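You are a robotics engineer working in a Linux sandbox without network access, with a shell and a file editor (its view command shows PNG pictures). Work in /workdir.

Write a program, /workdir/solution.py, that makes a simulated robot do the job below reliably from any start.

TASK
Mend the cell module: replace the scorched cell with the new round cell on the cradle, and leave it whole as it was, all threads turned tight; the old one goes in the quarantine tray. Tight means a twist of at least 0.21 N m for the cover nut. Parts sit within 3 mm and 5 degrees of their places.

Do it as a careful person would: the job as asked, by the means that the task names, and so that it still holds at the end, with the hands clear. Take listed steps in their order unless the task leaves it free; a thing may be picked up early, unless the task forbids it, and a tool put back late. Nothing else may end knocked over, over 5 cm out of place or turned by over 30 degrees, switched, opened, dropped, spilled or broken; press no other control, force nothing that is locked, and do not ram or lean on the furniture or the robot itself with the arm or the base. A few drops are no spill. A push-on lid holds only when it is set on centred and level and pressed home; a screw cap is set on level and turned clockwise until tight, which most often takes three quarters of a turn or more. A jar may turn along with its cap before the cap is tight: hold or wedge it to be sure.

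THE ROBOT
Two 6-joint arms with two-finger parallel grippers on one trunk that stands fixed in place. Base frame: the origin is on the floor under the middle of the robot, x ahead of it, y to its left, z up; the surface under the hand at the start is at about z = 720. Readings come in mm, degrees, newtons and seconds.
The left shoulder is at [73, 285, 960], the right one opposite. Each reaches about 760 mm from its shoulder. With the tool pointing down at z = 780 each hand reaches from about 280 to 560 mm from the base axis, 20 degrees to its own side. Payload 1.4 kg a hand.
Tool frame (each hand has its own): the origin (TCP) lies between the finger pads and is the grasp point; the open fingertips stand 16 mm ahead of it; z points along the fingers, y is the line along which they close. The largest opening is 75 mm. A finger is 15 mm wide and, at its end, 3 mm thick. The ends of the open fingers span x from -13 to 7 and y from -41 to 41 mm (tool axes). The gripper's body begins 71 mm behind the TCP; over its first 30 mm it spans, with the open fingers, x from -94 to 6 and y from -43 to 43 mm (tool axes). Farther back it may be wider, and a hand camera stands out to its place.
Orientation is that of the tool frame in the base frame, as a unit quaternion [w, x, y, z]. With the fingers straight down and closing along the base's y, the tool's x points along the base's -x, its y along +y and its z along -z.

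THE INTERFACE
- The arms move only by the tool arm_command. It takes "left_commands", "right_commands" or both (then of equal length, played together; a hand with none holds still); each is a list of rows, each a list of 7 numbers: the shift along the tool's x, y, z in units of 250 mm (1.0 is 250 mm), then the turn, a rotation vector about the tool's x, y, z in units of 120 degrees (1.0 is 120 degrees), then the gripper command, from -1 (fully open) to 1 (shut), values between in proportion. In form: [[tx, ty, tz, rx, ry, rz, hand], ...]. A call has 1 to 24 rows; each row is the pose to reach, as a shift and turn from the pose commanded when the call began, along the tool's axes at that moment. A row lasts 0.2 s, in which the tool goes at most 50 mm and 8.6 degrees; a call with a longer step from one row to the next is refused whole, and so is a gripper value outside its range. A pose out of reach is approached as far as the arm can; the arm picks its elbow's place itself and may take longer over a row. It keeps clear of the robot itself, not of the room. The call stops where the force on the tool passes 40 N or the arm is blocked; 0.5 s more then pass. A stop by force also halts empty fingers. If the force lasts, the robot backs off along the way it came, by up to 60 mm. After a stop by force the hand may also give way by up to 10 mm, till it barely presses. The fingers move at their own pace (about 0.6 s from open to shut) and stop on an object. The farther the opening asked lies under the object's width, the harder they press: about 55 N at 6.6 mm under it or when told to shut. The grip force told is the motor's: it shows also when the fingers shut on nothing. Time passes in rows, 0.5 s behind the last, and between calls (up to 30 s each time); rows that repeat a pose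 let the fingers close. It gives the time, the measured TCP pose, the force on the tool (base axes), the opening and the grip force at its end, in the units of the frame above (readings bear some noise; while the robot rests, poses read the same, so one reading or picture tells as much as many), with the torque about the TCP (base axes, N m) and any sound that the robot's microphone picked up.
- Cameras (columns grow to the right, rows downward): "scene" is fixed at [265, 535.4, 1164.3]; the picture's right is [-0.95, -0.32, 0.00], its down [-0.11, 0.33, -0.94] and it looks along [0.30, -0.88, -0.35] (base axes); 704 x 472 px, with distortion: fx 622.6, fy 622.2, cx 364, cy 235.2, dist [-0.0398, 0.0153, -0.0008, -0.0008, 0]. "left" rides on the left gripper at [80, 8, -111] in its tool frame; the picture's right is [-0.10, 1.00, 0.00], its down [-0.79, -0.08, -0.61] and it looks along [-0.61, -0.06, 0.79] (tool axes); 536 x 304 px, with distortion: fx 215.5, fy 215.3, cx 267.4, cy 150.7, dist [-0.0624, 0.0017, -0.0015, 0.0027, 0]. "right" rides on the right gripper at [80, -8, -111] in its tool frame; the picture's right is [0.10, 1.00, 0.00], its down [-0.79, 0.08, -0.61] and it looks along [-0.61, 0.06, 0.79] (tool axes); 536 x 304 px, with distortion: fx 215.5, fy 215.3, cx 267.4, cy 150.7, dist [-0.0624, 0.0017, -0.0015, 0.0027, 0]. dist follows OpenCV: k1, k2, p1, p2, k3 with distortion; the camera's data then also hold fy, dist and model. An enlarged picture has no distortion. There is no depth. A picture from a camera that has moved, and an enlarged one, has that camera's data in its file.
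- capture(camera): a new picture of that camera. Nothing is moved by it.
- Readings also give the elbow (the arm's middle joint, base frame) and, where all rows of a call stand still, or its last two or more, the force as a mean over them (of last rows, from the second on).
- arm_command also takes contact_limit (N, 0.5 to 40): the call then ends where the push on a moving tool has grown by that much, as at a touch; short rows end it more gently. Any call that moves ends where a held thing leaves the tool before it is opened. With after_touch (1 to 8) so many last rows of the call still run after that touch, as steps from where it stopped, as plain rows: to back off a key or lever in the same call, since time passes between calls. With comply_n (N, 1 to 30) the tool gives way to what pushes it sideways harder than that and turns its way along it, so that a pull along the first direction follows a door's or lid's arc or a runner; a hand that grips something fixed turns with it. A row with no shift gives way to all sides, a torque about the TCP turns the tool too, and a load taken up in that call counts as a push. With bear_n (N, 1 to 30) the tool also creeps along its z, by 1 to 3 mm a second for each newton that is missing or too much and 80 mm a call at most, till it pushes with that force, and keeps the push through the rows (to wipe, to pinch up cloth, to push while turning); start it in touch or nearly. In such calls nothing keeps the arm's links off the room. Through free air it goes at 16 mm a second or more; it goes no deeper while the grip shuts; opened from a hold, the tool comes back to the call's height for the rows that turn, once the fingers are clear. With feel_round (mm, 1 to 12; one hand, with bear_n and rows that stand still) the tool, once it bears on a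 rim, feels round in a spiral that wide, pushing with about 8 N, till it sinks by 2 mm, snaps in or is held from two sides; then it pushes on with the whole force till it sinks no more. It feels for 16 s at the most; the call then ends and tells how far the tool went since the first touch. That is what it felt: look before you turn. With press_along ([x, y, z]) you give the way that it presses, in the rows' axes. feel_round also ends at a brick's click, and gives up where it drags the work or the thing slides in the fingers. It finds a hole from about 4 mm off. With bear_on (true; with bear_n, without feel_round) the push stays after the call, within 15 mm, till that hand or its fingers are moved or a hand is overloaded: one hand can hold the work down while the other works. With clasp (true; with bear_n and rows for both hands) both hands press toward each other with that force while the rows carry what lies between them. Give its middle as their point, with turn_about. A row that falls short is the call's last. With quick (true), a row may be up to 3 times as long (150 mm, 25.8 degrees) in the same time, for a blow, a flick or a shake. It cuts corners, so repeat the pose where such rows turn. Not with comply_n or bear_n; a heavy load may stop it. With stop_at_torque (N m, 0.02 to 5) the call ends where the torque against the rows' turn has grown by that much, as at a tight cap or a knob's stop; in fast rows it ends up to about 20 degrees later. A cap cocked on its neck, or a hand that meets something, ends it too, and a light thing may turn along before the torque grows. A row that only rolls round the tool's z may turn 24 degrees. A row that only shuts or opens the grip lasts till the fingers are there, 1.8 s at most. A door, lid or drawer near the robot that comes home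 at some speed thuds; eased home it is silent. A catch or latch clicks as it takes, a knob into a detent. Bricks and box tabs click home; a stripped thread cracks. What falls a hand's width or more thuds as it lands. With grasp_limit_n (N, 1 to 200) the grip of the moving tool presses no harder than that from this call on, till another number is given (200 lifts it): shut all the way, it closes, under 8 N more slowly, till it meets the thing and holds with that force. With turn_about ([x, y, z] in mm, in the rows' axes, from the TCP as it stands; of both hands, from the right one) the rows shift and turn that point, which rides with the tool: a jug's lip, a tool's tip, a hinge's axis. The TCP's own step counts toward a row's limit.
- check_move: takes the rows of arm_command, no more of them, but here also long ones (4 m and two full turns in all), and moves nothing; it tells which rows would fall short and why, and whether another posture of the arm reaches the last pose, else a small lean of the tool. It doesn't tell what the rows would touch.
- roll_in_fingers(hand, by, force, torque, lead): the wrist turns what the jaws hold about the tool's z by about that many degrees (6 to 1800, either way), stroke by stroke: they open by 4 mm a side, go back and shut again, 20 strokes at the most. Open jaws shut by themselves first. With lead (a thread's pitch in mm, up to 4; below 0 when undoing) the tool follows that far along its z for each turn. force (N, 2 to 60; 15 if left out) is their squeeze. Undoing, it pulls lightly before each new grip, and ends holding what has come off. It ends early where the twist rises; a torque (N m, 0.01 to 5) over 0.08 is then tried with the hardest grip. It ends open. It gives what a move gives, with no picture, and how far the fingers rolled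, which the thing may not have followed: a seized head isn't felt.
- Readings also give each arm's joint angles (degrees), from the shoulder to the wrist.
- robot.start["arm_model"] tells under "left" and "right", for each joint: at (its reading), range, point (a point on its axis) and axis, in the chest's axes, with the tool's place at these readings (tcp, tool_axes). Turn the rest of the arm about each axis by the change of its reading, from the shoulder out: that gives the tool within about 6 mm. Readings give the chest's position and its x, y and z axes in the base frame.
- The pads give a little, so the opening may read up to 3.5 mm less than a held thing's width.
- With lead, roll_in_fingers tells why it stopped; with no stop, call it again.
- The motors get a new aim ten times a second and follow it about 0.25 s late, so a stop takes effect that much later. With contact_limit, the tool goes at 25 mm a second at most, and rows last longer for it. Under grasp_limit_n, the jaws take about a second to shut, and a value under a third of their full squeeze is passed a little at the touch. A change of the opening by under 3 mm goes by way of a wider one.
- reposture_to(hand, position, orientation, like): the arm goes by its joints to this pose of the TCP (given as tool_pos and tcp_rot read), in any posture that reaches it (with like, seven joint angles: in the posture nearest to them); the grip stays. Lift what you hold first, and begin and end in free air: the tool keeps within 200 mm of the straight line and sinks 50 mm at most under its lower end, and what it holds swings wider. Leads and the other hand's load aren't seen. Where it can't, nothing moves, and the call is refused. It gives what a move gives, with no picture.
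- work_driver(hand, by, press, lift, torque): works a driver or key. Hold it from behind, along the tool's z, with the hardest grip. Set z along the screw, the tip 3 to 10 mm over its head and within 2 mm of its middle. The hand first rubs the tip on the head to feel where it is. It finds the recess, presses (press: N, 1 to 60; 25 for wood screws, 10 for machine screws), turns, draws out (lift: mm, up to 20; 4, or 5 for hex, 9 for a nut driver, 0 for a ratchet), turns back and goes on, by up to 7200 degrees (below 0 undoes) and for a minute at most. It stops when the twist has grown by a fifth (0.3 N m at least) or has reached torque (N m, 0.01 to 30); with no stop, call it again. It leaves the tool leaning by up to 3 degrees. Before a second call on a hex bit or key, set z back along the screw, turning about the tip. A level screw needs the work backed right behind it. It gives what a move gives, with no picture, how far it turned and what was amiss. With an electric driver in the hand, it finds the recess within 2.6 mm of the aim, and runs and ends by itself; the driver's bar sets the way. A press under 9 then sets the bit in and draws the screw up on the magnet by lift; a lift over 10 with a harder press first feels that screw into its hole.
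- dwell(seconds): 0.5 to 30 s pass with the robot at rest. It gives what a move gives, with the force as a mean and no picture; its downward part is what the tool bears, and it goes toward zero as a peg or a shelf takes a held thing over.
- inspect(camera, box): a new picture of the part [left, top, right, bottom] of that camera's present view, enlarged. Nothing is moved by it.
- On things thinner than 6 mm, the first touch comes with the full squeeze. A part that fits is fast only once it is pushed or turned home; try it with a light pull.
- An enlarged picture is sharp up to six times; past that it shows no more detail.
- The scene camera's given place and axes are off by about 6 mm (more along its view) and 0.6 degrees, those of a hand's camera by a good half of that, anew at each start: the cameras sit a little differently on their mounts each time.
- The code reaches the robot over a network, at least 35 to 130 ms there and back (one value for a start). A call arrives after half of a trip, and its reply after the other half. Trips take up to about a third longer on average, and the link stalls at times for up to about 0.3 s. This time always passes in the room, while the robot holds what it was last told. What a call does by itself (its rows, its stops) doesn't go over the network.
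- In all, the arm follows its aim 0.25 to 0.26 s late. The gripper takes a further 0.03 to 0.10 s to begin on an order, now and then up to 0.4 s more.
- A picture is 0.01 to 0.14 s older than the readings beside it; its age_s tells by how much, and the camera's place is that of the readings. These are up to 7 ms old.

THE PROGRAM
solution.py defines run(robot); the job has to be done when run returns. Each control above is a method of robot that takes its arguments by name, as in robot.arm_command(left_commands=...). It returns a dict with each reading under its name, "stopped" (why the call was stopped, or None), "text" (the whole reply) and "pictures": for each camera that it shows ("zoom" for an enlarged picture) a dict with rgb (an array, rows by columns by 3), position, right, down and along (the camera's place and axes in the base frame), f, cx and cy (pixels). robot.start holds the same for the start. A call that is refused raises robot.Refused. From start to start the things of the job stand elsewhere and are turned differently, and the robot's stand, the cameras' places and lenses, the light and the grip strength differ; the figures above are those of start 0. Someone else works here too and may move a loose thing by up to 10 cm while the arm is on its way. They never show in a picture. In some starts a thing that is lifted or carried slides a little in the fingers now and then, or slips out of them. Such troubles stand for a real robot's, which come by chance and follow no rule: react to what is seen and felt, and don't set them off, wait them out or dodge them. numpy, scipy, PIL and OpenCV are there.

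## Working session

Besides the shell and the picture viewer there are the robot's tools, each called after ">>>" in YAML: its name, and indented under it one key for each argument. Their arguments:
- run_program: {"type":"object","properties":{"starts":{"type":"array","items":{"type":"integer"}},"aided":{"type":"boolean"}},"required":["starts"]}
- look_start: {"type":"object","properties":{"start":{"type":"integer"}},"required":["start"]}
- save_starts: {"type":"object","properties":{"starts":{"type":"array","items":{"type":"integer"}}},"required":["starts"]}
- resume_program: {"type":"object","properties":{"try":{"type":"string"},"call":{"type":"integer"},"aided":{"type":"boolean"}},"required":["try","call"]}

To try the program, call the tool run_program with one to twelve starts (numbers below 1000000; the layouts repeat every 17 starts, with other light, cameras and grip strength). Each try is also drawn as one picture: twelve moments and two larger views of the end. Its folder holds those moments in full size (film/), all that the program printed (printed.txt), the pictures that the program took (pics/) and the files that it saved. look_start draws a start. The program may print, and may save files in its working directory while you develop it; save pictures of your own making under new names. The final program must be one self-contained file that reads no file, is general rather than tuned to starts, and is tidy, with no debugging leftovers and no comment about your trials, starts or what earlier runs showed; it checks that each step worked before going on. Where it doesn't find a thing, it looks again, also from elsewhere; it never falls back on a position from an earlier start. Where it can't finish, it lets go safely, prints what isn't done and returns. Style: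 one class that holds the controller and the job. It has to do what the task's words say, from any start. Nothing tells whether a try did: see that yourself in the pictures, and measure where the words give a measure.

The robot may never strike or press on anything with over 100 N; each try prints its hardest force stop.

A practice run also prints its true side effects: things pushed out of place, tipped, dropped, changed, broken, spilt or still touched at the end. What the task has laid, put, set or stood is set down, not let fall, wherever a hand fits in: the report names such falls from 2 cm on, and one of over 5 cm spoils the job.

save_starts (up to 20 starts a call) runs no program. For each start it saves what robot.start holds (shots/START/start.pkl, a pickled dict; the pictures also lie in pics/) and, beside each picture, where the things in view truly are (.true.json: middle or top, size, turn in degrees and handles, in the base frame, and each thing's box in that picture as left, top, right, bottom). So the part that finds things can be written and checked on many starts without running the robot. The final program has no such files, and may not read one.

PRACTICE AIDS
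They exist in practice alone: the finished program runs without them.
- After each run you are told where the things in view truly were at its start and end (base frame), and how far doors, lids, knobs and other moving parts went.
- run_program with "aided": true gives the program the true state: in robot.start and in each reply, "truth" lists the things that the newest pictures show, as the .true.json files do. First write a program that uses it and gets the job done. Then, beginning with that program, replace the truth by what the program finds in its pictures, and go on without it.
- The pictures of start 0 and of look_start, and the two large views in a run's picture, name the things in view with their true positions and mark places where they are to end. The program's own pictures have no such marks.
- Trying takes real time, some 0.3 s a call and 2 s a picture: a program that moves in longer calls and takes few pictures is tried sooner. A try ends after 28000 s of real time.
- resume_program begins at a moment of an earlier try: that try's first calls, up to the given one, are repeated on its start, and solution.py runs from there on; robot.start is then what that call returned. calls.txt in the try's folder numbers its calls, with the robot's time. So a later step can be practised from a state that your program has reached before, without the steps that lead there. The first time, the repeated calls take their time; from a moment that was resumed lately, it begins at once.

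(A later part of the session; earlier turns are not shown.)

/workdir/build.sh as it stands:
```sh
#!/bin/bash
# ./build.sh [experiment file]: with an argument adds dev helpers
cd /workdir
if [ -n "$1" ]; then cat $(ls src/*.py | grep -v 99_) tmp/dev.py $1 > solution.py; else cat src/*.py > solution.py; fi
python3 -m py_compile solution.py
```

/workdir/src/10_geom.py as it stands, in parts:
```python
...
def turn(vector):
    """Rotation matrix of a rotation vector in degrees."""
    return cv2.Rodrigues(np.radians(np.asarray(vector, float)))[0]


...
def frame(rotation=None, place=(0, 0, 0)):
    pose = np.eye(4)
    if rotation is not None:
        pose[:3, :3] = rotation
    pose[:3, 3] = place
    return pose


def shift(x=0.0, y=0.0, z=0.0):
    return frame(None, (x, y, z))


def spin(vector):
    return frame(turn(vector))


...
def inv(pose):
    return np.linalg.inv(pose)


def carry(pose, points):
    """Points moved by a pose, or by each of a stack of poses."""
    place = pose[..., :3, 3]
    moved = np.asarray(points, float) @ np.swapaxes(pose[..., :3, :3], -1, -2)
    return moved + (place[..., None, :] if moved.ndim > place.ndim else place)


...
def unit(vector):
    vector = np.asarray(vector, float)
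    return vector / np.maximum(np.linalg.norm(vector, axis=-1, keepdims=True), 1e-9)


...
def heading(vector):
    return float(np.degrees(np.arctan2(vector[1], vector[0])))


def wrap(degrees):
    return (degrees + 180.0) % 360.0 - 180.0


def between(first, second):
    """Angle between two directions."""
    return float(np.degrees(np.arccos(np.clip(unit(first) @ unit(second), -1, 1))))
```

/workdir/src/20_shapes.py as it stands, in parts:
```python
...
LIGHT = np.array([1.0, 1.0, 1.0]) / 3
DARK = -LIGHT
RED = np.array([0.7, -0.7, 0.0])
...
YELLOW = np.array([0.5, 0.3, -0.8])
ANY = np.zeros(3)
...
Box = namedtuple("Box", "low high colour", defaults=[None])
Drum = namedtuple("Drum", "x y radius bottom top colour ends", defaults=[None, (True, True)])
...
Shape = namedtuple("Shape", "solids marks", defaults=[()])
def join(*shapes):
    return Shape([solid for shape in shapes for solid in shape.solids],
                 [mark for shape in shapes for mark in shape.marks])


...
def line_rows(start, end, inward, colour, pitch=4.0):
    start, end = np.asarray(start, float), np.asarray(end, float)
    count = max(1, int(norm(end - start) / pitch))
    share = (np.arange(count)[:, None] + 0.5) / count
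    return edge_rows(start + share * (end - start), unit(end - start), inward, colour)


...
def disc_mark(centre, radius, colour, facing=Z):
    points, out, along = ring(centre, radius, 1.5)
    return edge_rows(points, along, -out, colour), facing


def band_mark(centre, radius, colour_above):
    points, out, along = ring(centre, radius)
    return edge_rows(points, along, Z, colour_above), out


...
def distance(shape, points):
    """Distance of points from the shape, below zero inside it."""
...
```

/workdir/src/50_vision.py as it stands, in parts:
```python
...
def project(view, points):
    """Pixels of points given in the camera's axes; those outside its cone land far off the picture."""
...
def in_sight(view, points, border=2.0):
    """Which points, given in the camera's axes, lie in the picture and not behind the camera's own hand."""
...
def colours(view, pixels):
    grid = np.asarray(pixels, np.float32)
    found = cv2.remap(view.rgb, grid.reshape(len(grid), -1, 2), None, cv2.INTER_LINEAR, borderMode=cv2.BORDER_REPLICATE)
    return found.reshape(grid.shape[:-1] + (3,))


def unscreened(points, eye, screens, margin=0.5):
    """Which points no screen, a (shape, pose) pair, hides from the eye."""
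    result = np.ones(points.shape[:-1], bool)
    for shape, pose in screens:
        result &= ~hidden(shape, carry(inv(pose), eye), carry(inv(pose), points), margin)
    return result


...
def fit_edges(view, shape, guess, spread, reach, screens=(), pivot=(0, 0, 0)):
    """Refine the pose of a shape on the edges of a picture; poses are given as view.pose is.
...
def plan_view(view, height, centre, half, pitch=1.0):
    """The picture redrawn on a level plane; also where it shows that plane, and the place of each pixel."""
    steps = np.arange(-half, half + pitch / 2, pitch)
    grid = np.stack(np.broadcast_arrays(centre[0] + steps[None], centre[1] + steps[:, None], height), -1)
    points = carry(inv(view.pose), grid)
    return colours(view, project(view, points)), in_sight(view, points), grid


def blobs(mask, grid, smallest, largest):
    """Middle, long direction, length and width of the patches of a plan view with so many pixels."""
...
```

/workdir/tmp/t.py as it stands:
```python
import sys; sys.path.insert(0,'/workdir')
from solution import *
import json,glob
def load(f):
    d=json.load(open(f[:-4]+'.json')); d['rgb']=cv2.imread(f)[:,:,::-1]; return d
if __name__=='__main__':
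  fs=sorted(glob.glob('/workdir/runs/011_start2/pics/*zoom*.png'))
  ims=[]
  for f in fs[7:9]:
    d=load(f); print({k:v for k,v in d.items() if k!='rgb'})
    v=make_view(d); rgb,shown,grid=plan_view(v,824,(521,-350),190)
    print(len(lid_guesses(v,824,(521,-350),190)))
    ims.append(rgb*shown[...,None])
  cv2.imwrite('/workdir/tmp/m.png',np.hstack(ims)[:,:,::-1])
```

>>> run_program:
  starts: [14,12,6,9,0,13]

```text
start 14: the program ran to its end; ended at 44 s after 32 calls; force stops 0; side effects: none; picture: runs/022_start14/film.png
truly, at the start (base frame, mm): module base middle [462.0, -28.0, 776.0], turned -94.0 degrees; round cell middle [466.0, 28.0, 765.0], turned -94.0 degrees; round cell middle [460.0, -46.0, 765.0], turned -94.0 degrees; round cell middle [457.0, -84.0, 765.0], turned -94.0 degrees; round cell middle [672.0, 64.0, 741.0], turned 48.0 degrees; cell comb middle [462.0, -28.0, 798.0], turned -94.0 degrees; module cover middle [462.0, -28.0, 814.0], turned -94.0 degrees; cover nut middle [469.0, 66.0, 833.0], turned -94.0 degrees; cover nut middle [455.0, -121.0, 833.0], turned -94.0 degrees; scorched cell middle [463.0, -9.0, 765.0], turned -94.0 degrees; bin top [356.0, 238.0, 724.0], turned -60.0 degrees; quarantine tray middle [356.0, 238.0, 737.0], turned -60.0 degrees; leaflet middle [564.0, 331.0, 853.0], turned -45.0 degrees
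truly, at the end (base frame, mm): module base middle [462.0, -28.0, 776.0], turned -94.0 degrees; round cell middle [466.0, 28.0, 765.0], turned -94.0 degrees; round cell middle [460.0, -46.0, 765.0], turned -94.0 degrees; round cell middle [457.0, -84.0, 765.0], turned -94.0 degrees; round cell middle [672.0, 64.0, 741.0], turned 48.0 degrees; cell comb middle [462.0, -28.0, 798.0], turned -94.0 degrees; module cover middle [462.0, -28.0, 814.0], turned -94.0 degrees; cover nut middle [469.0, 66.0, 833.0], turned -94.0 degrees; cover nut middle [455.0, -121.0, 833.0], turned -94.0 degrees; scorched cell middle [463.0, -9.0, 765.0], turned -94.0 degrees; bin top [356.0, 238.0, 724.0], turned -60.0 degrees; quarantine tray middle [356.0, 238.0, 737.0], turned -60.0 degrees; leaflet middle [564.0, 331.0, 853.0], turned -45.0 degrees
[455.73 -32.5 ] [4, 4] 12:32 49

start 12: the program ran to its end; ended at 43 s after 32 calls; force stops 0; side effects: none; picture: runs/022_start12/film.png
truly, at the start (base frame, mm): module base middle [472.0, 72.0, 776.0], turned -98.0 degrees; round cell middle [480.0, 128.0, 765.0], turned -98.0 degrees; round cell middle [470.0, 54.0, 765.0], turned -98.0 degrees; round cell middle [464.0, 17.0, 765.0], turned -98.0 degrees; round cell middle [614.0, -25.0, 741.0], turned 70.0 degrees; cell comb middle [472.0, 72.0, 798.0], turned -98.0 degrees; module cover middle [472.0, 72.0, 814.0], turned -98.0 degrees; cover nut middle [485.0, 165.0, 833.0], turned -98.0 degrees; cover nut middle [459.0, -21.0, 833.0], turned -98.0 degrees; scorched cell middle [475.0, 91.0, 765.0], turned -98.0 degrees; bin top [380.0, 264.0, 724.0], turned -165.0 degrees; quarantine tray middle [380.0, 264.0, 737.0], turned -165.0 degrees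; leaflet middle [652.0, 331.0, 853.0], turned -53.0 degrees; cradle middle [614.0, -25.0, 726.0], turned -20.0 degrees
truly, at the end (base frame, mm): module base middle [472.0, 72.0, 776.0], turned -98.0 degrees; round cell middle [480.0, 128.0, 765.0], turned -98.0 degrees; round cell middle [470.0, 54.0, 765.0], turned -98.0 degrees; round cell middle [464.0, 17.0, 765.0], turned -98.0 degrees; round cell middle [614.0, -25.0, 741.0], turned 70.0 degrees; cell comb middle [472.0, 72.0, 798.0], turned -98.0 degrees; module cover middle [472.0, 72.0, 814.0], turned -98.0 degrees; cover nut middle [485.0, 165.0, 833.0], turned -98.0 degrees; cover nut middle [459.0, -21.0, 833.0], turned -98.0 degrees; scorched cell middle [475.0, 91.0, 765.0], turned -98.0 degrees; bin top [380.0, 264.0, 724.0], turned -165.0 degrees; quarantine tray middle [380.0, 264.0, 737.0], turned -165.0 degrees; leaflet middle [652.0, 331.0, 853.0], turned -53.0 degrees
[477.11  57.66] [5, 3] 12:30 48

start 6: the program ran to its end; ended at 42 s after 33 calls; force stops 0; side effects: none; picture: runs/022_start6/film.png
truly, at the start (base frame, mm): module base middle [553.0, 195.0, 776.0], turned -99.0 degrees; round cell middle [562.0, 250.0, 765.0], turned -99.0 degrees; round cell middle [551.0, 176.0, 765.0], turned -99.0 degrees; round cell middle [545.0, 139.0, 765.0], turned -99.0 degrees; round cell middle [674.0, -140.0, 741.0], turned 0.0 degrees; cell comb middle [553.0, 195.0, 798.0], turned -99.0 degrees; module cover middle [553.0, 195.0, 814.0], turned -99.0 degrees; cover nut middle [568.0, 287.0, 833.0], turned -99.0 degrees; cover nut middle [539.0, 102.0, 833.0], turned -99.0 degrees; scorched cell middle [556.0, 213.0, 765.0], turned -99.0 degrees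; bin top [675.0, 355.0, 724.0], turned -90.0 degrees
truly, at the end (base frame, mm): module base middle [553.0, 195.0, 776.0], turned -99.0 degrees; round cell middle [562.0, 250.0, 765.0], turned -99.0 degrees; round cell middle [551.0, 176.0, 765.0], turned -99.0 degrees; round cell middle [545.0, 139.0, 765.0], turned -99.0 degrees; round cell middle [674.0, -140.0, 741.0], turned 0.0 degrees; cell comb middle [553.0, 195.0, 798.0], turned -99.0 degrees; module cover middle [553.0, 195.0, 814.0], turned -99.0 degrees; cover nut middle [568.0, 287.0, 833.0], turned -99.0 degrees; cover nut middle [539.0, 102.0, 833.0], turned -99.0 degrees; scorched cell middle [556.0, 213.0, 765.0], turned -99.0 degrees; bin top [675.0, 355.0, 724.0], turned -90.0 degrees
[551.96 211.3 ] [5, 3] 12:31 48

start 9: the program ran to its end; ended at 42 s after 32 calls; force stops 0; side effects: none; picture: runs/022_start9/film.png
truly, at the start (base frame, mm): module base middle [480.0, -45.0, 776.0], turned -86.0 degrees; round cell middle [477.0, 11.0, 765.0], turned -86.0 degrees; round cell middle [482.0, -64.0, 765.0], turned -86.0 degrees; round cell middle [484.0, -101.0, 765.0], turned -86.0 degrees; round cell middle [534.0, -323.0, 741.0], turned -38.0 degrees; cell comb middle [480.0, -45.0, 798.0], turned -86.0 degrees; module cover middle [480.0, -45.0, 814.0], turned -86.0 degrees; cover nut middle [474.0, 48.0, 833.0], turned -86.0 degrees; cover nut middle [487.0, -139.0, 833.0], turned -86.0 degrees; scorched cell middle [479.0, -27.0, 765.0], turned -86.0 degrees; bin top [680.0, 29.0, 724.0], turned -36.0 degrees; cradle middle [534.0, -323.0, 726.0], turned -128.0 degrees
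truly, at the end (base frame, mm): module base middle [480.0, -45.0, 776.0], turned -86.0 degrees; round cell middle [477.0, 11.0, 765.0], turned -86.0 degrees; round cell middle [482.0, -64.0, 765.0], turned -86.0 degrees; round cell middle [484.0, -101.0, 765.0], turned -86.0 degrees; round cell middle [534.0, -323.0, 741.0], turned -38.0 degrees; cell comb middle [480.0, -45.0, 798.0], turned -86.0 degrees; module cover middle [480.0, -45.0, 814.0], turned -86.0 degrees; cover nut middle [474.0, 48.0, 833.0], turned -86.0 degrees; cover nut middle [487.0, -139.0, 833.0], turned -86.0 degrees; scorched cell middle [479.0, -27.0, 765.0], turned -86.0 degrees; bin top [680.0, 29.0, 724.0], turned -36.0 degrees; cradle middle [534.0, -323.0, 726.0], turned -128.0 degrees
[479.24 -44.73] [4, 4] 13:01 43

start 0: the program ran to its end; ended at 43 s after 32 calls; force stops 0; side effects: none; picture: runs/022_start0/film.png
truly, at the start (base frame, mm): module base middle [480.0, -216.0, 776.0], turned -123.0 degrees; round cell middle [511.0, -168.0, 765.0], turned -123.0 degrees; round cell middle [470.0, -231.0, 765.0], turned -123.0 degrees; round cell middle [450.0, -263.0, 765.0], turned -123.0 degrees; round cell middle [631.0, -333.0, 741.0], turned 16.0 degrees; cell comb middle [480.0, -216.0, 798.0], turned -123.0 degrees; module cover middle [480.0, -216.0, 814.0], turned -123.0 degrees; cover nut middle [531.0, -137.0, 833.0], turned -123.0 degrees; cover nut middle [429.0, -295.0, 833.0], turned -123.0 degrees; scorched cell middle [490.0, -200.0, 765.0], turned -123.0 degrees; bin top [590.0, -23.0, 724.0], turned -162.0 degrees; quarantine tray middle [590.0, -23.0, 737.0], turned -162.0 degrees; cradle middle [631.0, -333.0, 726.0],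 turned -74.0 degrees
truly, at the end (base frame, mm): module base middle [480.0, -216.0, 776.0], turned -123.0 degrees; round cell middle [511.0, -168.0, 765.0], turned -123.0 degrees; round cell middle [470.0, -231.0, 765.0], turned -123.0 degrees; round cell middle [450.0, -263.0, 765.0], turned -123.0 degrees; round cell middle [631.0, -333.0, 741.0], turned 16.0 degrees; cell comb middle [480.0, -216.0, 798.0], turned -123.0 degrees; module cover middle [480.0, -216.0, 814.0], turned -123.0 degrees; cover nut middle [531.0, -137.0, 833.0], turned -123.0 degrees; cover nut middle [429.0, -295.0, 833.0], turned -123.0 degrees; scorched cell middle [490.0, -200.0, 765.0], turned -123.0 degrees; bin top [590.0, -23.0, 724.0], turned -162.0 degrees; cradle middle [631.0, -333.0, 726.0], turned -74.0 degrees
[ 477.92 -228.05] [4, 4] 13:03 41

start 13: the program ran to its end; ended at 43 s after 32 calls; force stops 0; side effects: none; picture: runs/022_start13/film.png
truly, at the start (base frame, mm): module base middle [489.0, 62.0, 776.0], turned -84.0 degrees; round cell middle [483.0, 118.0, 765.0], turned -84.0 degrees; round cell middle [491.0, 44.0, 765.0], turned -84.0 degrees; round cell middle [494.0, 6.0, 765.0], turned -84.0 degrees; round cell middle [653.0, -136.0, 741.0], turned -8.0 degrees; cell comb middle [489.0, 62.0, 798.0], turned -84.0 degrees; module cover middle [489.0, 62.0, 814.0], turned -84.0 degrees; cover nut middle [479.0, 156.0, 833.0], turned -84.0 degrees; cover nut middle [498.0, -31.0, 833.0], turned -84.0 degrees; scorched cell middle [487.0, 81.0, 765.0], turned -84.0 degrees; bin top [629.0, 172.0, 724.0], turned -67.0 degrees; quarantine tray middle [629.0, 172.0, 737.0], turned -67.0 degrees; cradle middle [653.0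, -136.0, 726.0], turned -98.0 degrees
truly, at the end (base frame, mm): module base middle [489.0, 62.0, 776.0], turned -84.0 degrees; round cell middle [483.0, 118.0, 765.0], turned -84.0 degrees; round cell middle [491.0, 44.0, 765.0], turned -84.0 degrees; round cell middle [494.0, 6.0, 765.0], turned -84.0 degrees; round cell middle [653.0, -136.0, 741.0], turned -8.0 degrees; cell comb middle [489.0, 62.0, 798.0], turned -84.0 degrees; module cover middle [489.0, 62.0, 814.0], turned -84.0 degrees; cover nut middle [479.0, 156.0, 833.0], turned -84.0 degrees; cover nut middle [498.0, -31.0, 833.0], turned -84.0 degrees; scorched cell middle [487.0, 81.0, 765.0], turned -84.0 degrees; bin top [629.0, 172.0, 724.0], turned -67.0 degrees
[487.37  71.55] [5, 3] 12:34 47
```

```bash
cd /workdir; cat runs/022_start{14,6}/log.txt
```

```text
True [297.4 152.1 974. ]
True [ 313.2 -111.5  975.1]
l 2 0.97 414 [ -8.3   1.1 -24.6  -0.9   3.1   0.1]
l 1 0.98 410 [ 3.2  0.6  0.6 -1.4 -1.6  0.1]
l 0 0.98 213 [ 1.7 -1.6  1.3 -0.1 -0.2 -0.1]
l 0 0.65 104 [ 9.9  1.2 -7.7 -0.8 -1.6 -1.5]
l 2 0.97 416 [-0.2  0.8 -0.8 -0.4  0.2  0.1]
r 1 0.96 388 [-12.9   2.    1.4   0.6   0.7   1.3]
r 0 0.98 219 [-2.7 -3.5  0.2 -0.2  0.5  0.1]
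r 6 0.98 320 [ 3.6 -4.8 -6.  -0.  -0.6  0. ]
r 2 0.93 402 [-2.  -1.8 -0.1  0.  -0.2 -0. ]
[-0.01  0.04 -0.8   1.98 -1.24  2.2   0.1   0.03  0.5   0.14  0.04  0.03  0.03  0.12  0.11] [[0.45 1.07 0.84 0.54 0.66 0.57]
 [0.41 1.36 0.93 0.68 0.67 0.54]]
[-0.63 -0.45  0.08  1.82  0.34  1.26  0.05  0.05  0.59  0.16  0.03  0.03  0.03  0.13  0.11] [[0.5  1.14 0.93 0.58 0.7  0.62]
 [0.39 1.37 0.96 0.73 0.67 0.61]]
True [ 305.3  252.4 1025.4]
True [267.8 -52.6 974.1]
l 7 0.92 377 [ 29.6  -1.4 -16.   -0.8   4.    0.3]
l 1 0.95 396 [-2.3  0.1 -3.7 -0.8 -0.5  0. ]
l 2 0.98 301 [ 1.8 -1.2 -1.2 -0.3  0.  -0.3]
l 1 0.95 379 [-1.7  0.3 -3.1 -0.3  0.7  0.2]
l 9 0.91 349 [ 1.2  0.5 -0.1 -0.1  0.1  0.1]
r 1 0.98 420 [  8.9  -2.8 -36.1  -4.6  -2.7   0.2]
r 0 0.99 141 [ 0.5 -2.   2.  -0.2 -0.4 -0.2]
r 0 1.00 38 [-3.3 -1.8 -3.1  0.  -0.8  0.2]
r 4 0.97 410 [-4.8 -0.3 -3.1 -0.1 -0.3  0. ]
[-3.25 -0.14 -0.54  1.63 -2.81  2.15  0.03  0.06  0.73  0.15  0.04  0.03  0.04  0.11  0.09] [[0.4  1.13 0.93 0.57 0.66 0.57]
 [0.41 1.38 0.96 0.79 0.72 0.59]]
[ 2.32 -0.55 -0.81 -3.8   0.7  -0.99  0.05  0.04  0.47  0.24  0.05  0.03  0.03  0.12  0.1 ] [[0.52 1.07 0.85 0.6  0.72 0.69]
 [0.46 1.35 0.92 0.74 0.6  0.67]]
```

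```bash
cd /workdir
cat >> tmp/t.py <<'E'
def views(path,*tags):
    out=[]
    for tag,d,k in pickle.load(open(path,'rb')):
        if not tags or tag in tags:
            v=SimpleNamespace(**d); v.rgb=v.rgb.astype('f4'); v.tag=tag; v.k=k; out.append(v)
    return out
E
cat > tmp/t6.py <<'E'
from t import *
rows=[]
for s in (14,6):
    V=views(f'/workdir/runs/022_start{s}/views.pkl','wide'); ims=[]
    for v in V:
        rgb,shown,grid=plan_view(v,720,(600,0),650,5)
        ims.append(np.ascontiguousarray((rgb*shown[...,None]).transpose(1,0,2)[::-1,::-1][25:-35]))
    rows+=[np.hstack(ims[:4]),np.hstack(ims[4:])]
cv2.imwrite('m.png',np.vstack(rows)[:,:,::-1].astype('u1'))
E
cd tmp; python3 t6.py
```

```text
(no output)
```

View /workdir/tmp/m.png

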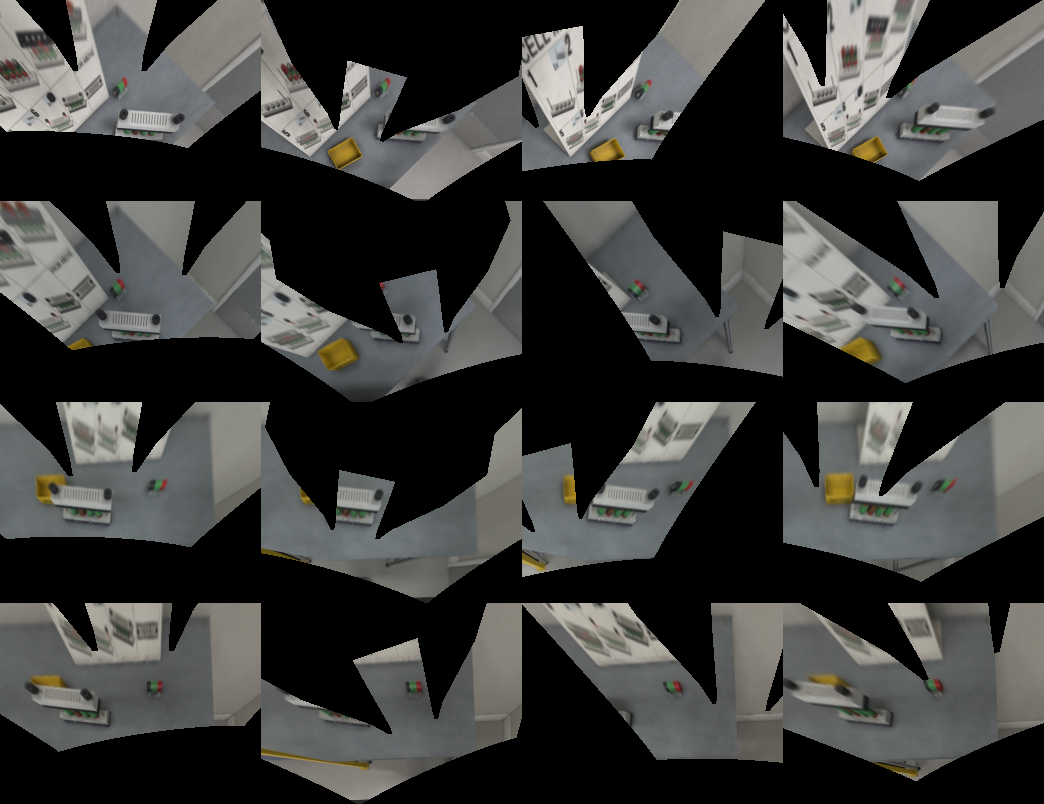

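```bash
cd /workdir && cat > src/30_parts.py <<'E'


# ---------------------------------------------------------------- the parts

TABLE = 720.0
TRUNK = Shape([Box((-200, -400, 0), (165, 400, 900))])

# The module's parts share one frame: its origin lies on the table under the middle, x runs along the row of cells.
STUDS = (-94.0, 94.0)
POCKETS = (-56.25, -18.75, 18.75, 56.25)
POCKET_FLOOR, POCKET_RIM, LID_BOTTOM, LID_TOP, STUD_TOP = 10.0, 26.0, 72.0, 104.0, 112.0
BASE = Shape([Box((-110, -27, POCKET_FLOOR), (110, 27, POCKET_RIM), LIGHT), Box((-110, -36, 2), (110, 36, POCKET_FLOOR), DARK)]
             + [Drum(x, 0, 3, POCKET_RIM, STUD_TOP) for x in STUDS])
SLOTS = [(line_rows(start, end, inward, DARK, 8), Z) for x in np.arange(-60.0, 61, 10) for side in (1, -1)
         for start, end, inward in (((x + 1.6 * side, -17, 104.2), (x + 1.6 * side, 17, 104.2), -side * X),
                                    ((x - 1, 18 * side, 104.2), (x + 1, 18 * side, 104.2), -side * Y))]
# The lid is the cover on the comb, with the links between them; they are handled as one.
COVER = Shape([Box((-110, -27, 84), (110, 27, LID_TOP), LIGHT)], SLOTS)
COMB = Shape([Box((-110, -27, LID_BOTTOM), (110, 27, 84), DARK)])
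LID = join(COVER, COMB)

# A nut's origin is the middle of its foot.
NUT_HEIGHT = 18.0
NUT = Shape([Drum(0, 0, 13.65, 5, NUT_HEIGHT, ANY), Drum(0, 0, 9, 0, 5)], [disc_mark((0, 0, NUT_HEIGHT), 3.6, DARK)])

# A cell's origin is its middle, z points to its red end.
CELL = Shape([Drum(0, 0, 15.9, -33.8, 33.8, ANY)],
             [band_mark((0, 0, 13), 16, RED), band_mark((0, 0, -17), 16, DARK * -1),
              disc_mark((0, 0, -35), 8.5, ANY, -Z), disc_mark((0, 0, 35), 6.5, ANY)])
CRADLE_AXIS = 21.0
CRADLE = Shape([Box((-30, -26, 0), (30, 26, 5))]
               + [Box((x - 4, y - 5, 5), (x + 4, y + 5, 12.5)) for x in (-22, 22) for y in (-18, 18)])

TRAY_FLOOR = 4.0
TRAY_OUTLINE = Shape([Box((-65, -50, 0), (65, 50, 35), YELLOW)])
TRAY = Shape([Box((-65, -50, 0), (65, 50, TRAY_FLOOR))] + [Box((x - 2, -50, 0), (x + 2, 50, 35)) for x in (-63, 63)]
             + [Box((-65, y - 2, 0), (65, y + 2, 35)) for y in (-48, 48)])

# The instruction board's origin is the middle of its lower edge; z runs up its face, which leans back.
BOARD_LEAN = 27.0
BOARD_FACE = Shape([Box((-210, 0, 0), (210, 2, 297), LIGHT)])
BOARD = Shape([Box((-213, -3, -60), (213, 120, 300))])


def cell_in_pocket(x, red_up):
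    """The part of a seated cell that stands out of its pocket."""
    return Shape([Drum(x, 0, 15.9, POCKET_RIM, 78.8, ANY, (False, True))],
                 [disc_mark((x, 0, 80), 6.5 if red_up else 8.5, ANY)])


def nut_on_stud(x, rise=0.0):
    return Shape([Drum(x, 0, 13.65, LID_TOP + rise + 5, LID_TOP + rise + NUT_HEIGHT)])


WHOLE = join(BASE, LID, *(cell_in_pocket(x, True) for x in POCKETS), *map(nut_on_stud, STUDS))
E
cat > src/52_find.py <<'E'


def level(x, y, yaw=0.0, height=0.0):
    """An upright pose at some height over the table."""
    return frame(turn(Z * yaw), (x, y, TABLE + height))


def painted(rgb, paint):
    """Which colours count as red, green, brown or yellow."""
    low, high, strength = {"red": (-16, 12, 0.42), "green": (85, 165, 0.25), "brown": (14, 52, 0.3),
                           "yellow": (36, 64, 0.5)}[paint]
    hue, purity, value = cv2.cvtColor(np.float32(rgb).reshape(-1, 1, 3) / 255, cv2.COLOR_RGB2HSV)[:, 0].T
    return ((low < wrap(hue)) & (wrap(hue) < high) & (purity > strength) & (value > 0.07)).reshape(np.shape(rgb)[:-1])


def at_height(view, point, height):
    """Where the camera's ray through a point meets a level."""
    eye = view.pose[:3, 3]
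    return eye + (point - eye) * (height - eye[2]) / (point[2] - eye[2])


def cell_likeness(view, poses, body, screens=()):
    """For each pose, how well the picture shows there a cell's red band, its body in this paint and its black band."""
    poses = np.asarray(poses)
    eye = carry(inv(poses), view.pose[:3, 3][None])[:, 0]
    around = np.arctan2(eye[:, 1], eye[:, 0])[:, None, None] + np.radians([-35, 0, 35])[:, None]
    spots = np.stack(np.broadcast_arrays(16 * np.cos(around), 16 * np.sin(around), np.array([29, 19, 7, -2, -11, -22, -30.0])), -1)
    points = carry(poses, spots.reshape(len(poses), -1, 3))
    local = carry(inv(view.pose), points)
    shown = in_sight(view, local) & unscreened(points, view.pose[:3, 3], screens)
    rgb, band = colours(view, project(view, local)), np.tile([0, 0, 1, 1, 1, 2, 2], 3)
    red, middle = painted(rgb, "red"), painted(rgb, body)
    right = np.where(band == 0, red, np.where(band == 1, middle, ~red & ~painted(rgb, "green")))
    shares = [(right & shown & (band == k)).sum(1) / np.maximum((shown & (band == k)).sum(1), 2) for k in range(3)]
    return shares[0] * shares[1] * (0.5 + 0.5 * shares[2])


def lying(place, yaw):
    """The pose of a cell that lies with its red end toward yaw."""
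    return frame(turn(Z * yaw) @ turn(Y * 90), place)


def standing(place, red_up):
    return frame(np.eye(3) if red_up else turn(X * 180), place)


def cell_guesses(view, body, centre, half, floor=0.0, screens=()):
    """The likeliest poses of a cell, lying or standing, at the patches of its body's paint."""
    rgb, shown, grid = plan_view(view, TABLE + 30, centre, half, 2.0)
    guesses = []
    for patch in blobs(painted(rgb, body) & shown, grid, 25, 1200):
        toward, poses = unit(view.pose[:3, 3] - patch.middle), []
        for pose in [lying((0, 0, 16), yaw) for yaw in range(0, 360, 15)] + [standing((0, 0, 35), up) for up in (True, False)]:
            skin = 12 * unit(np.cross(pose[:3, 2], np.cross(toward, pose[:3, 2]))) - 2 * pose[:3, 2]
            poses.append(frame(pose[:3, :3], at_height(view, patch.middle, TABLE + floor + pose[2, 3] + skin[2]) - skin))
        likeness = cell_likeness(view, poses, body, screens)
        best = [np.argmax(likeness[:-2] + 0.3 * (np.roll(likeness[:-2], 1) + np.roll(likeness[:-2], -1))), -2, -1]
        guesses += [(likeness[index], poses[index]) for index in best if likeness[index] > 0.3]
    return [pose for _, pose in sorted(guesses, key=lambda guess: -guess[0])[:5]]


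def nut_guesses(view, centre, half):
    """Poses of a nut standing on the table at the dark patches of about its size."""
    rgb, shown, grid = plan_view(view, TABLE + 14, centre, half, 1.5)
    grey = rgb.max(2)
    ground = cv2.morphologyEx(grey, cv2.MORPH_CLOSE, np.ones((35, 35), np.uint8))
    dark = cv2.morphologyEx(((grey < 0.72 * ground) & shown).astype(np.uint8), cv2.MORPH_OPEN, np.ones((5, 5), np.uint8))
    return [level(*patch.middle[:2]) for patch in blobs(dark, grid, 130, 700) if patch.length < 50]


def tray_guesses(view, centre, half):
    """Poses of the tray at the large yellow patches."""
    rgb, shown, grid = plan_view(view, TABLE + 22, centre, half, 4.0)
    guesses = []
    for patch in blobs(painted(rgb, "yellow") & shown, grid, 300, 1900):
        middle, size, yaw = cv2.minAreaRect(patch.points[:, :2].astype(np.float32))
        if 50 < min(size) and max(size) < 210:
            guesses += [level(*middle, yaw + quarter) for quarter in (0, 90)]
    return guesses


def tone(rgb):
    """Brightness and warmth of colours."""
    total = rgb.sum(-1) + 1
    return np.stack([np.log(total), (rgb[..., 0] - rgb[..., 2]) / total], -1)


def table_map(views, module):
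    """A grid of the table's level, where bare table was seen on it, and where something brighter was."""
    plans = [plan_view(view, TABLE, (600, 0), 650, 5.0) for view in views]
    grid = plans[0][2]
    beside = np.abs(distance(BASE, carry(inv(module), grid)) - 40) < 25
    bare, bright = np.zeros((2,) + beside.shape, bool)
    for hand in {view.hand for view in views}:
        own = [(tone(cv2.blur(rgb, (3, 3))), shown, view) for (rgb, shown, _), view in zip(plans, views) if view.hand == hand]
        samples = np.vstack([tones[shown & beside & unscreened(grid, view.pose[:3, 3], [(WHOLE, module)], 8)]
                             for tones, shown, view in own])
        for tones, shown, _ in own if len(samples) else ():
            light, warmth = np.moveaxis(tones - np.median(samples, 0), -1, 0)
            bare |= shown & (np.abs(warmth) < 0.017) & (light > -0.6) & (light < 0.45)
            bright |= shown & (light > 0.25) & (warmth > 0.017)
    bare = cv2.morphologyEx(bare.astype(np.uint8), cv2.MORPH_OPEN, np.ones((5, 5), np.uint8))
    labels = cv2.connectedComponents(bare)[1]
    return grid, (bare > 0) & np.isin(labels, labels[beside]), bright


def board_guesses(grid, bare, bright):
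    """Poses of the instruction board at the long straight borders that have table before them and white behind."""
    rim = (cv2.dilate(bare.astype(np.uint8), np.ones((3, 3), np.uint8)) > 0) & ~bare
    rim &= cv2.dilate((bright & ~bare).astype(np.uint8), np.ones((3, 3), np.uint8)) > 0
    pixels, guesses = np.argwhere(rim), []
    for _ in range(5):
        best = np.zeros(len(pixels), bool)
        for yaw in np.arange(-80.0, 81, 1.5):
            back = turn(Z * yaw) @ X
            behind = np.clip(pixels + np.round(3 * back[1::-1]).astype(int), 0, len(bare) - 1)
            depth = np.where(bare[tuple(behind.T)], -1e3, grid[tuple(pixels.T)] @ back)
            counts = np.convolve(np.histogram(depth, np.arange(200, 1100, 4))[0], np.ones(3), "same")
            near = np.abs(depth - 202 - 4 * counts.argmax()) < 6
            if near.sum() > best.sum():
                best, facing = near, yaw
        if best.sum() < 25:
            break
        pose = level(*grid[tuple(pixels[best].T)].mean(0)[:2], facing - 90)
        along = carry(inv(pose), grid[tuple(pixels[best].T)])[:, 0]
        middles = np.arange(along.min() - 200, along.max() + 200, 5)
        counts = (np.abs(along - middles[:, None]) < 208).sum(1)
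        fitting = middles[counts >= counts.max() - 1]
        guesses += [pose @ shift(x) @ spin(-X * BOARD_LEAN) for x in np.linspace(fitting[0], fitting[-1], 3)]
        pixels = pixels[~best]
    return guesses
E
./build.sh tmp/e.py; cat > tmp/t6.py <<'E'
from t import *
import time
TB={14:(564,331,-45),12:(652,331,-53)}
ims=[]
for s in (14,12,6,9,0,13):
    V=views(f'/workdir/runs/022_start{s}/views.pkl','wide'); M=V[0].k['M']; t0=time.time()
    grid,bare,bright=table_map(V,M); G=board_guesses(grid,bare,bright); t1=time.time()
    im=np.zeros(bare.shape+(3,),'u1'); im[bright]=90; im[bare]=(200,150,120)
    px=lambda p:tuple(int(a) for a in (p[:2]-grid[0,0,:2])/5)
    res=[]
    for g in G:
        F=[fit_edges(v,BOARD_FACE,g,(25,8,3,3,.5,2),20,[(WHOLE,M)]) for v in V]; res.append((sum(f.count*(f.support>.6) for f in F),F))
        cv2.line(im,px(carry(g,(-210,0,0))),px(carry(g,(210,0,0))),(0,0,255))
    k=np.argmax([r[0] for r in res]); print(s,[r[0] for r in res],round(t1-t0,1),round(time.time()-t1,1))
    for f in res[k][1]:
        if f.support>.6 and s in(14,6): print('   ',f.count,round(f.support,2),f.pose[:3,3].round(),round(heading(f.pose[:3,0]),1),round(between(f.pose[:3,2],Z),1))
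    f=max(res[k][1],key=lambda f:f.count); cv2.line(im,px(carry(f.pose,(-210,0,0))),px(carry(f.pose,(210,0,0))),(0,255,0),2)
    o='  tray'
    for v in V:
        F=[fit_edges(v,TRAY_OUTLINE,g,(15,15,2,.5,.5,12),12,[(WHOLE,M)]) for g in tray_guesses(v,(550,0),600)]
        if F: f=max(F,key=lambda f:f.count); o+=' | %d %.2f %s %.0f'%(f.count,f.support,f.pose[:2,3].round(),heading(f.pose[:3,0]))
    print(o); o='  cell'
    for v in V:
        for g in cell_guesses(v,'green',(550,0),600,5,[(WHOLE,M)])[:2]: o+=' | %s %.0f %.1f'%(g[:3,3].round(),heading(g[:3,2]),cell_likeness(v,[g],'green')[0])
    print(o)
    ims.append(np.ascontiguousarray(im.transpose(1,0,2)[::-1,::-1][25:-35]))
cv2.imwrite('m.png',np.vstack([np.hstack(ims[:3]),np.hstack(ims[3:])]))
E
cd tmp; python3 t6.py
```

```text
14 [0, 0, 0, 1379, 1379, 1379, 0, 89, 0, 0, 0, 0, 0, 0, 0] 0.5 3.4
    176 1.0 [486. 256. 729.] -45.2 30.4
    217 0.99 [490. 255. 726.] -44.9 27.9
    215 0.98 [491. 260. 716.] -45.2 28.5
    278 1.0 [488. 257. 730.] -45.0 30.4
    180 1.0 [486. 253. 729.] -45.5 29.6
    90 1.0 [491. 265. 721.] -45.9 29.0
    45 0.98 [493. 258. 719.] -45.5 26.8
    178 0.99 [494. 259. 720.] -44.5 25.7
  tray | 114 0.97 [350. 233.] 120 | 61 0.73 [348. 241.] 119 | 75 0.87 [349. 236.] 119 | 128 0.98 [355. 249.] 119 | 33 0.36 [368. 210.] 127
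  cell | [665.  58. 741.] -45 1.0 | [663.  57. 741.] -45 1.0 | [654.  68. 741.] -45 0.7 | [665.  58. 741.] -45 1.0 | [660.  56. 741.] -30 1.0 | [665.  60. 741.] -45 0.8
12 [97, 93, 0, 1564, 1565, 1565, 0, 0, 0, 0, 0, 0, 41, 0, 0] 0.5 3.2
  tray | 87 0.67 [391. 252.] 13 | 68 0.66 [390. 255.] 14 | 76 0.75 [393. 250.] 14 | 24 0.44 [405. 254.] 104 | 127 0.98 [395. 268.] 13 | 61 0.69 [387. 254.] 14
  cell | [614. -46. 741.] -15 0.8 | [618. -46. 760.] 0 0.4 | [612. -42. 741.] -15 0.8 | [616. -45. 741.] -30 1.0 | [615. -44. 741.] -30 1.0 | [611. -50. 741.] -30 1.0 | [615. -45. 741.] -30 1.0
6 [1376, 1376, 1372, 167, 127, 0, 0, 0, 0] 0.5 2.0
    167 1.0 [825.  61. 725.] -86.0 29.5
    226 1.0 [814.  72. 729.] -86.1 30.1
    134 1.0 [826.  60. 721.] -87.1 29.5
    284 1.0 [827.  61. 722.] -87.0 27.7
    89 1.0 [829.  61. 720.] -86.4 27.0
    253 1.0 [816.  48. 729.] -86.2 29.7
    223 1.0 [821.  56. 727.] -87.0 28.8
  tray | 73 0.83 [667. 373.] 92 | 16 0.20 [669. 415.] 89 | 127 0.98 [674. 375.] 93
  cell | [ 688. -118.  741.] -90 1.0 | [ 681. -113.  741.] -90 1.0 | [ 683. -117.  741.] -90 0.7 | [ 684. -118.  741.] -90 1.0 | [ 683. -117.  741.] -90 1.0 | [ 684. -117.  741.] -90 1.0 | [ 687. -113.  741.] -75 0.8
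9 [1309, 1309, 1309, 178, 0, 0, 0, 0, 0, 0, 0, 0, 85, 195, 49] 0.5 3.3
  tray | 88 0.68 [682.  26.] 144 | 57 0.86 [678.  25.] 143 | 129 0.99 [683.  26.] 144 | 123 1.00 [686.  23.] 144 | 92 0.71 [689.  35.] 144 | 23 0.28 [671.   2.] 30 | 84 0.69 [681.  35.] 144 | 43 0.66 [654.  18.] 55
  cell | [ 535. -324.  741.] -135 1.0 | [ 535. -326.  741.] -135 1.0 | [ 530. -325.  741.] -135 1.0 | [ 534. -322.  741.] -135 1.0 | [ 535. -320.  741.] -120 1.0 | [ 533. -321.  741.] -120 0.8 | [ 537. -320.  741.] -120 0.8
0 [173, 85, 75, 1225, 1224, 1224, 0, 0, 0, 0, 0, 0] 0.4 2.8
  tray | 127 0.98 [602. -43.] 16 | 22 0.27 [605. -17.] 155 | 121 0.93 [599. -45.] 17 | 108 0.83 [599. -44.] 17 | 99 0.76 [596. -38.] 17 | 73 0.99 [596. -35.] 17 | 62 0.63 [595. -44.] 17 | 81 0.95 [599. -40.] 17
  cell | [ 622. -348.  741.] -75 0.8 | [ 624. -348.  741.] -75 1.0 | [ 626. -348.  741.] -75 1.0
13 [81, 94, 100, 1473, 633, 594, 0, 0, 0] 0.4 2.4
  tray | 78 0.76 [622. 184.] 114 | 93 0.83 [628. 182.] 112 | 101 0.78 [629. 183.] 118 | 59 0.57 [630. 181.] 115 | 59 0.75 [619. 185.] 113 | 18 0.32 [613. 126.] 23 | 21 0.27 [649. 190.] 0
  cell | [ 657. -123.  741.] -105 1.0 | [ 654. -118.  741.] -105 1.0 | [ 657. -124.  741.] -105 1.0 | [ 657. -120.  741.] -90 0.8 | [ 657. -118.  741.] -90 0.7 | [ 651. -122.  741.] -90 0.7 | [ 649. -111.  741.] -45 0.8
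```

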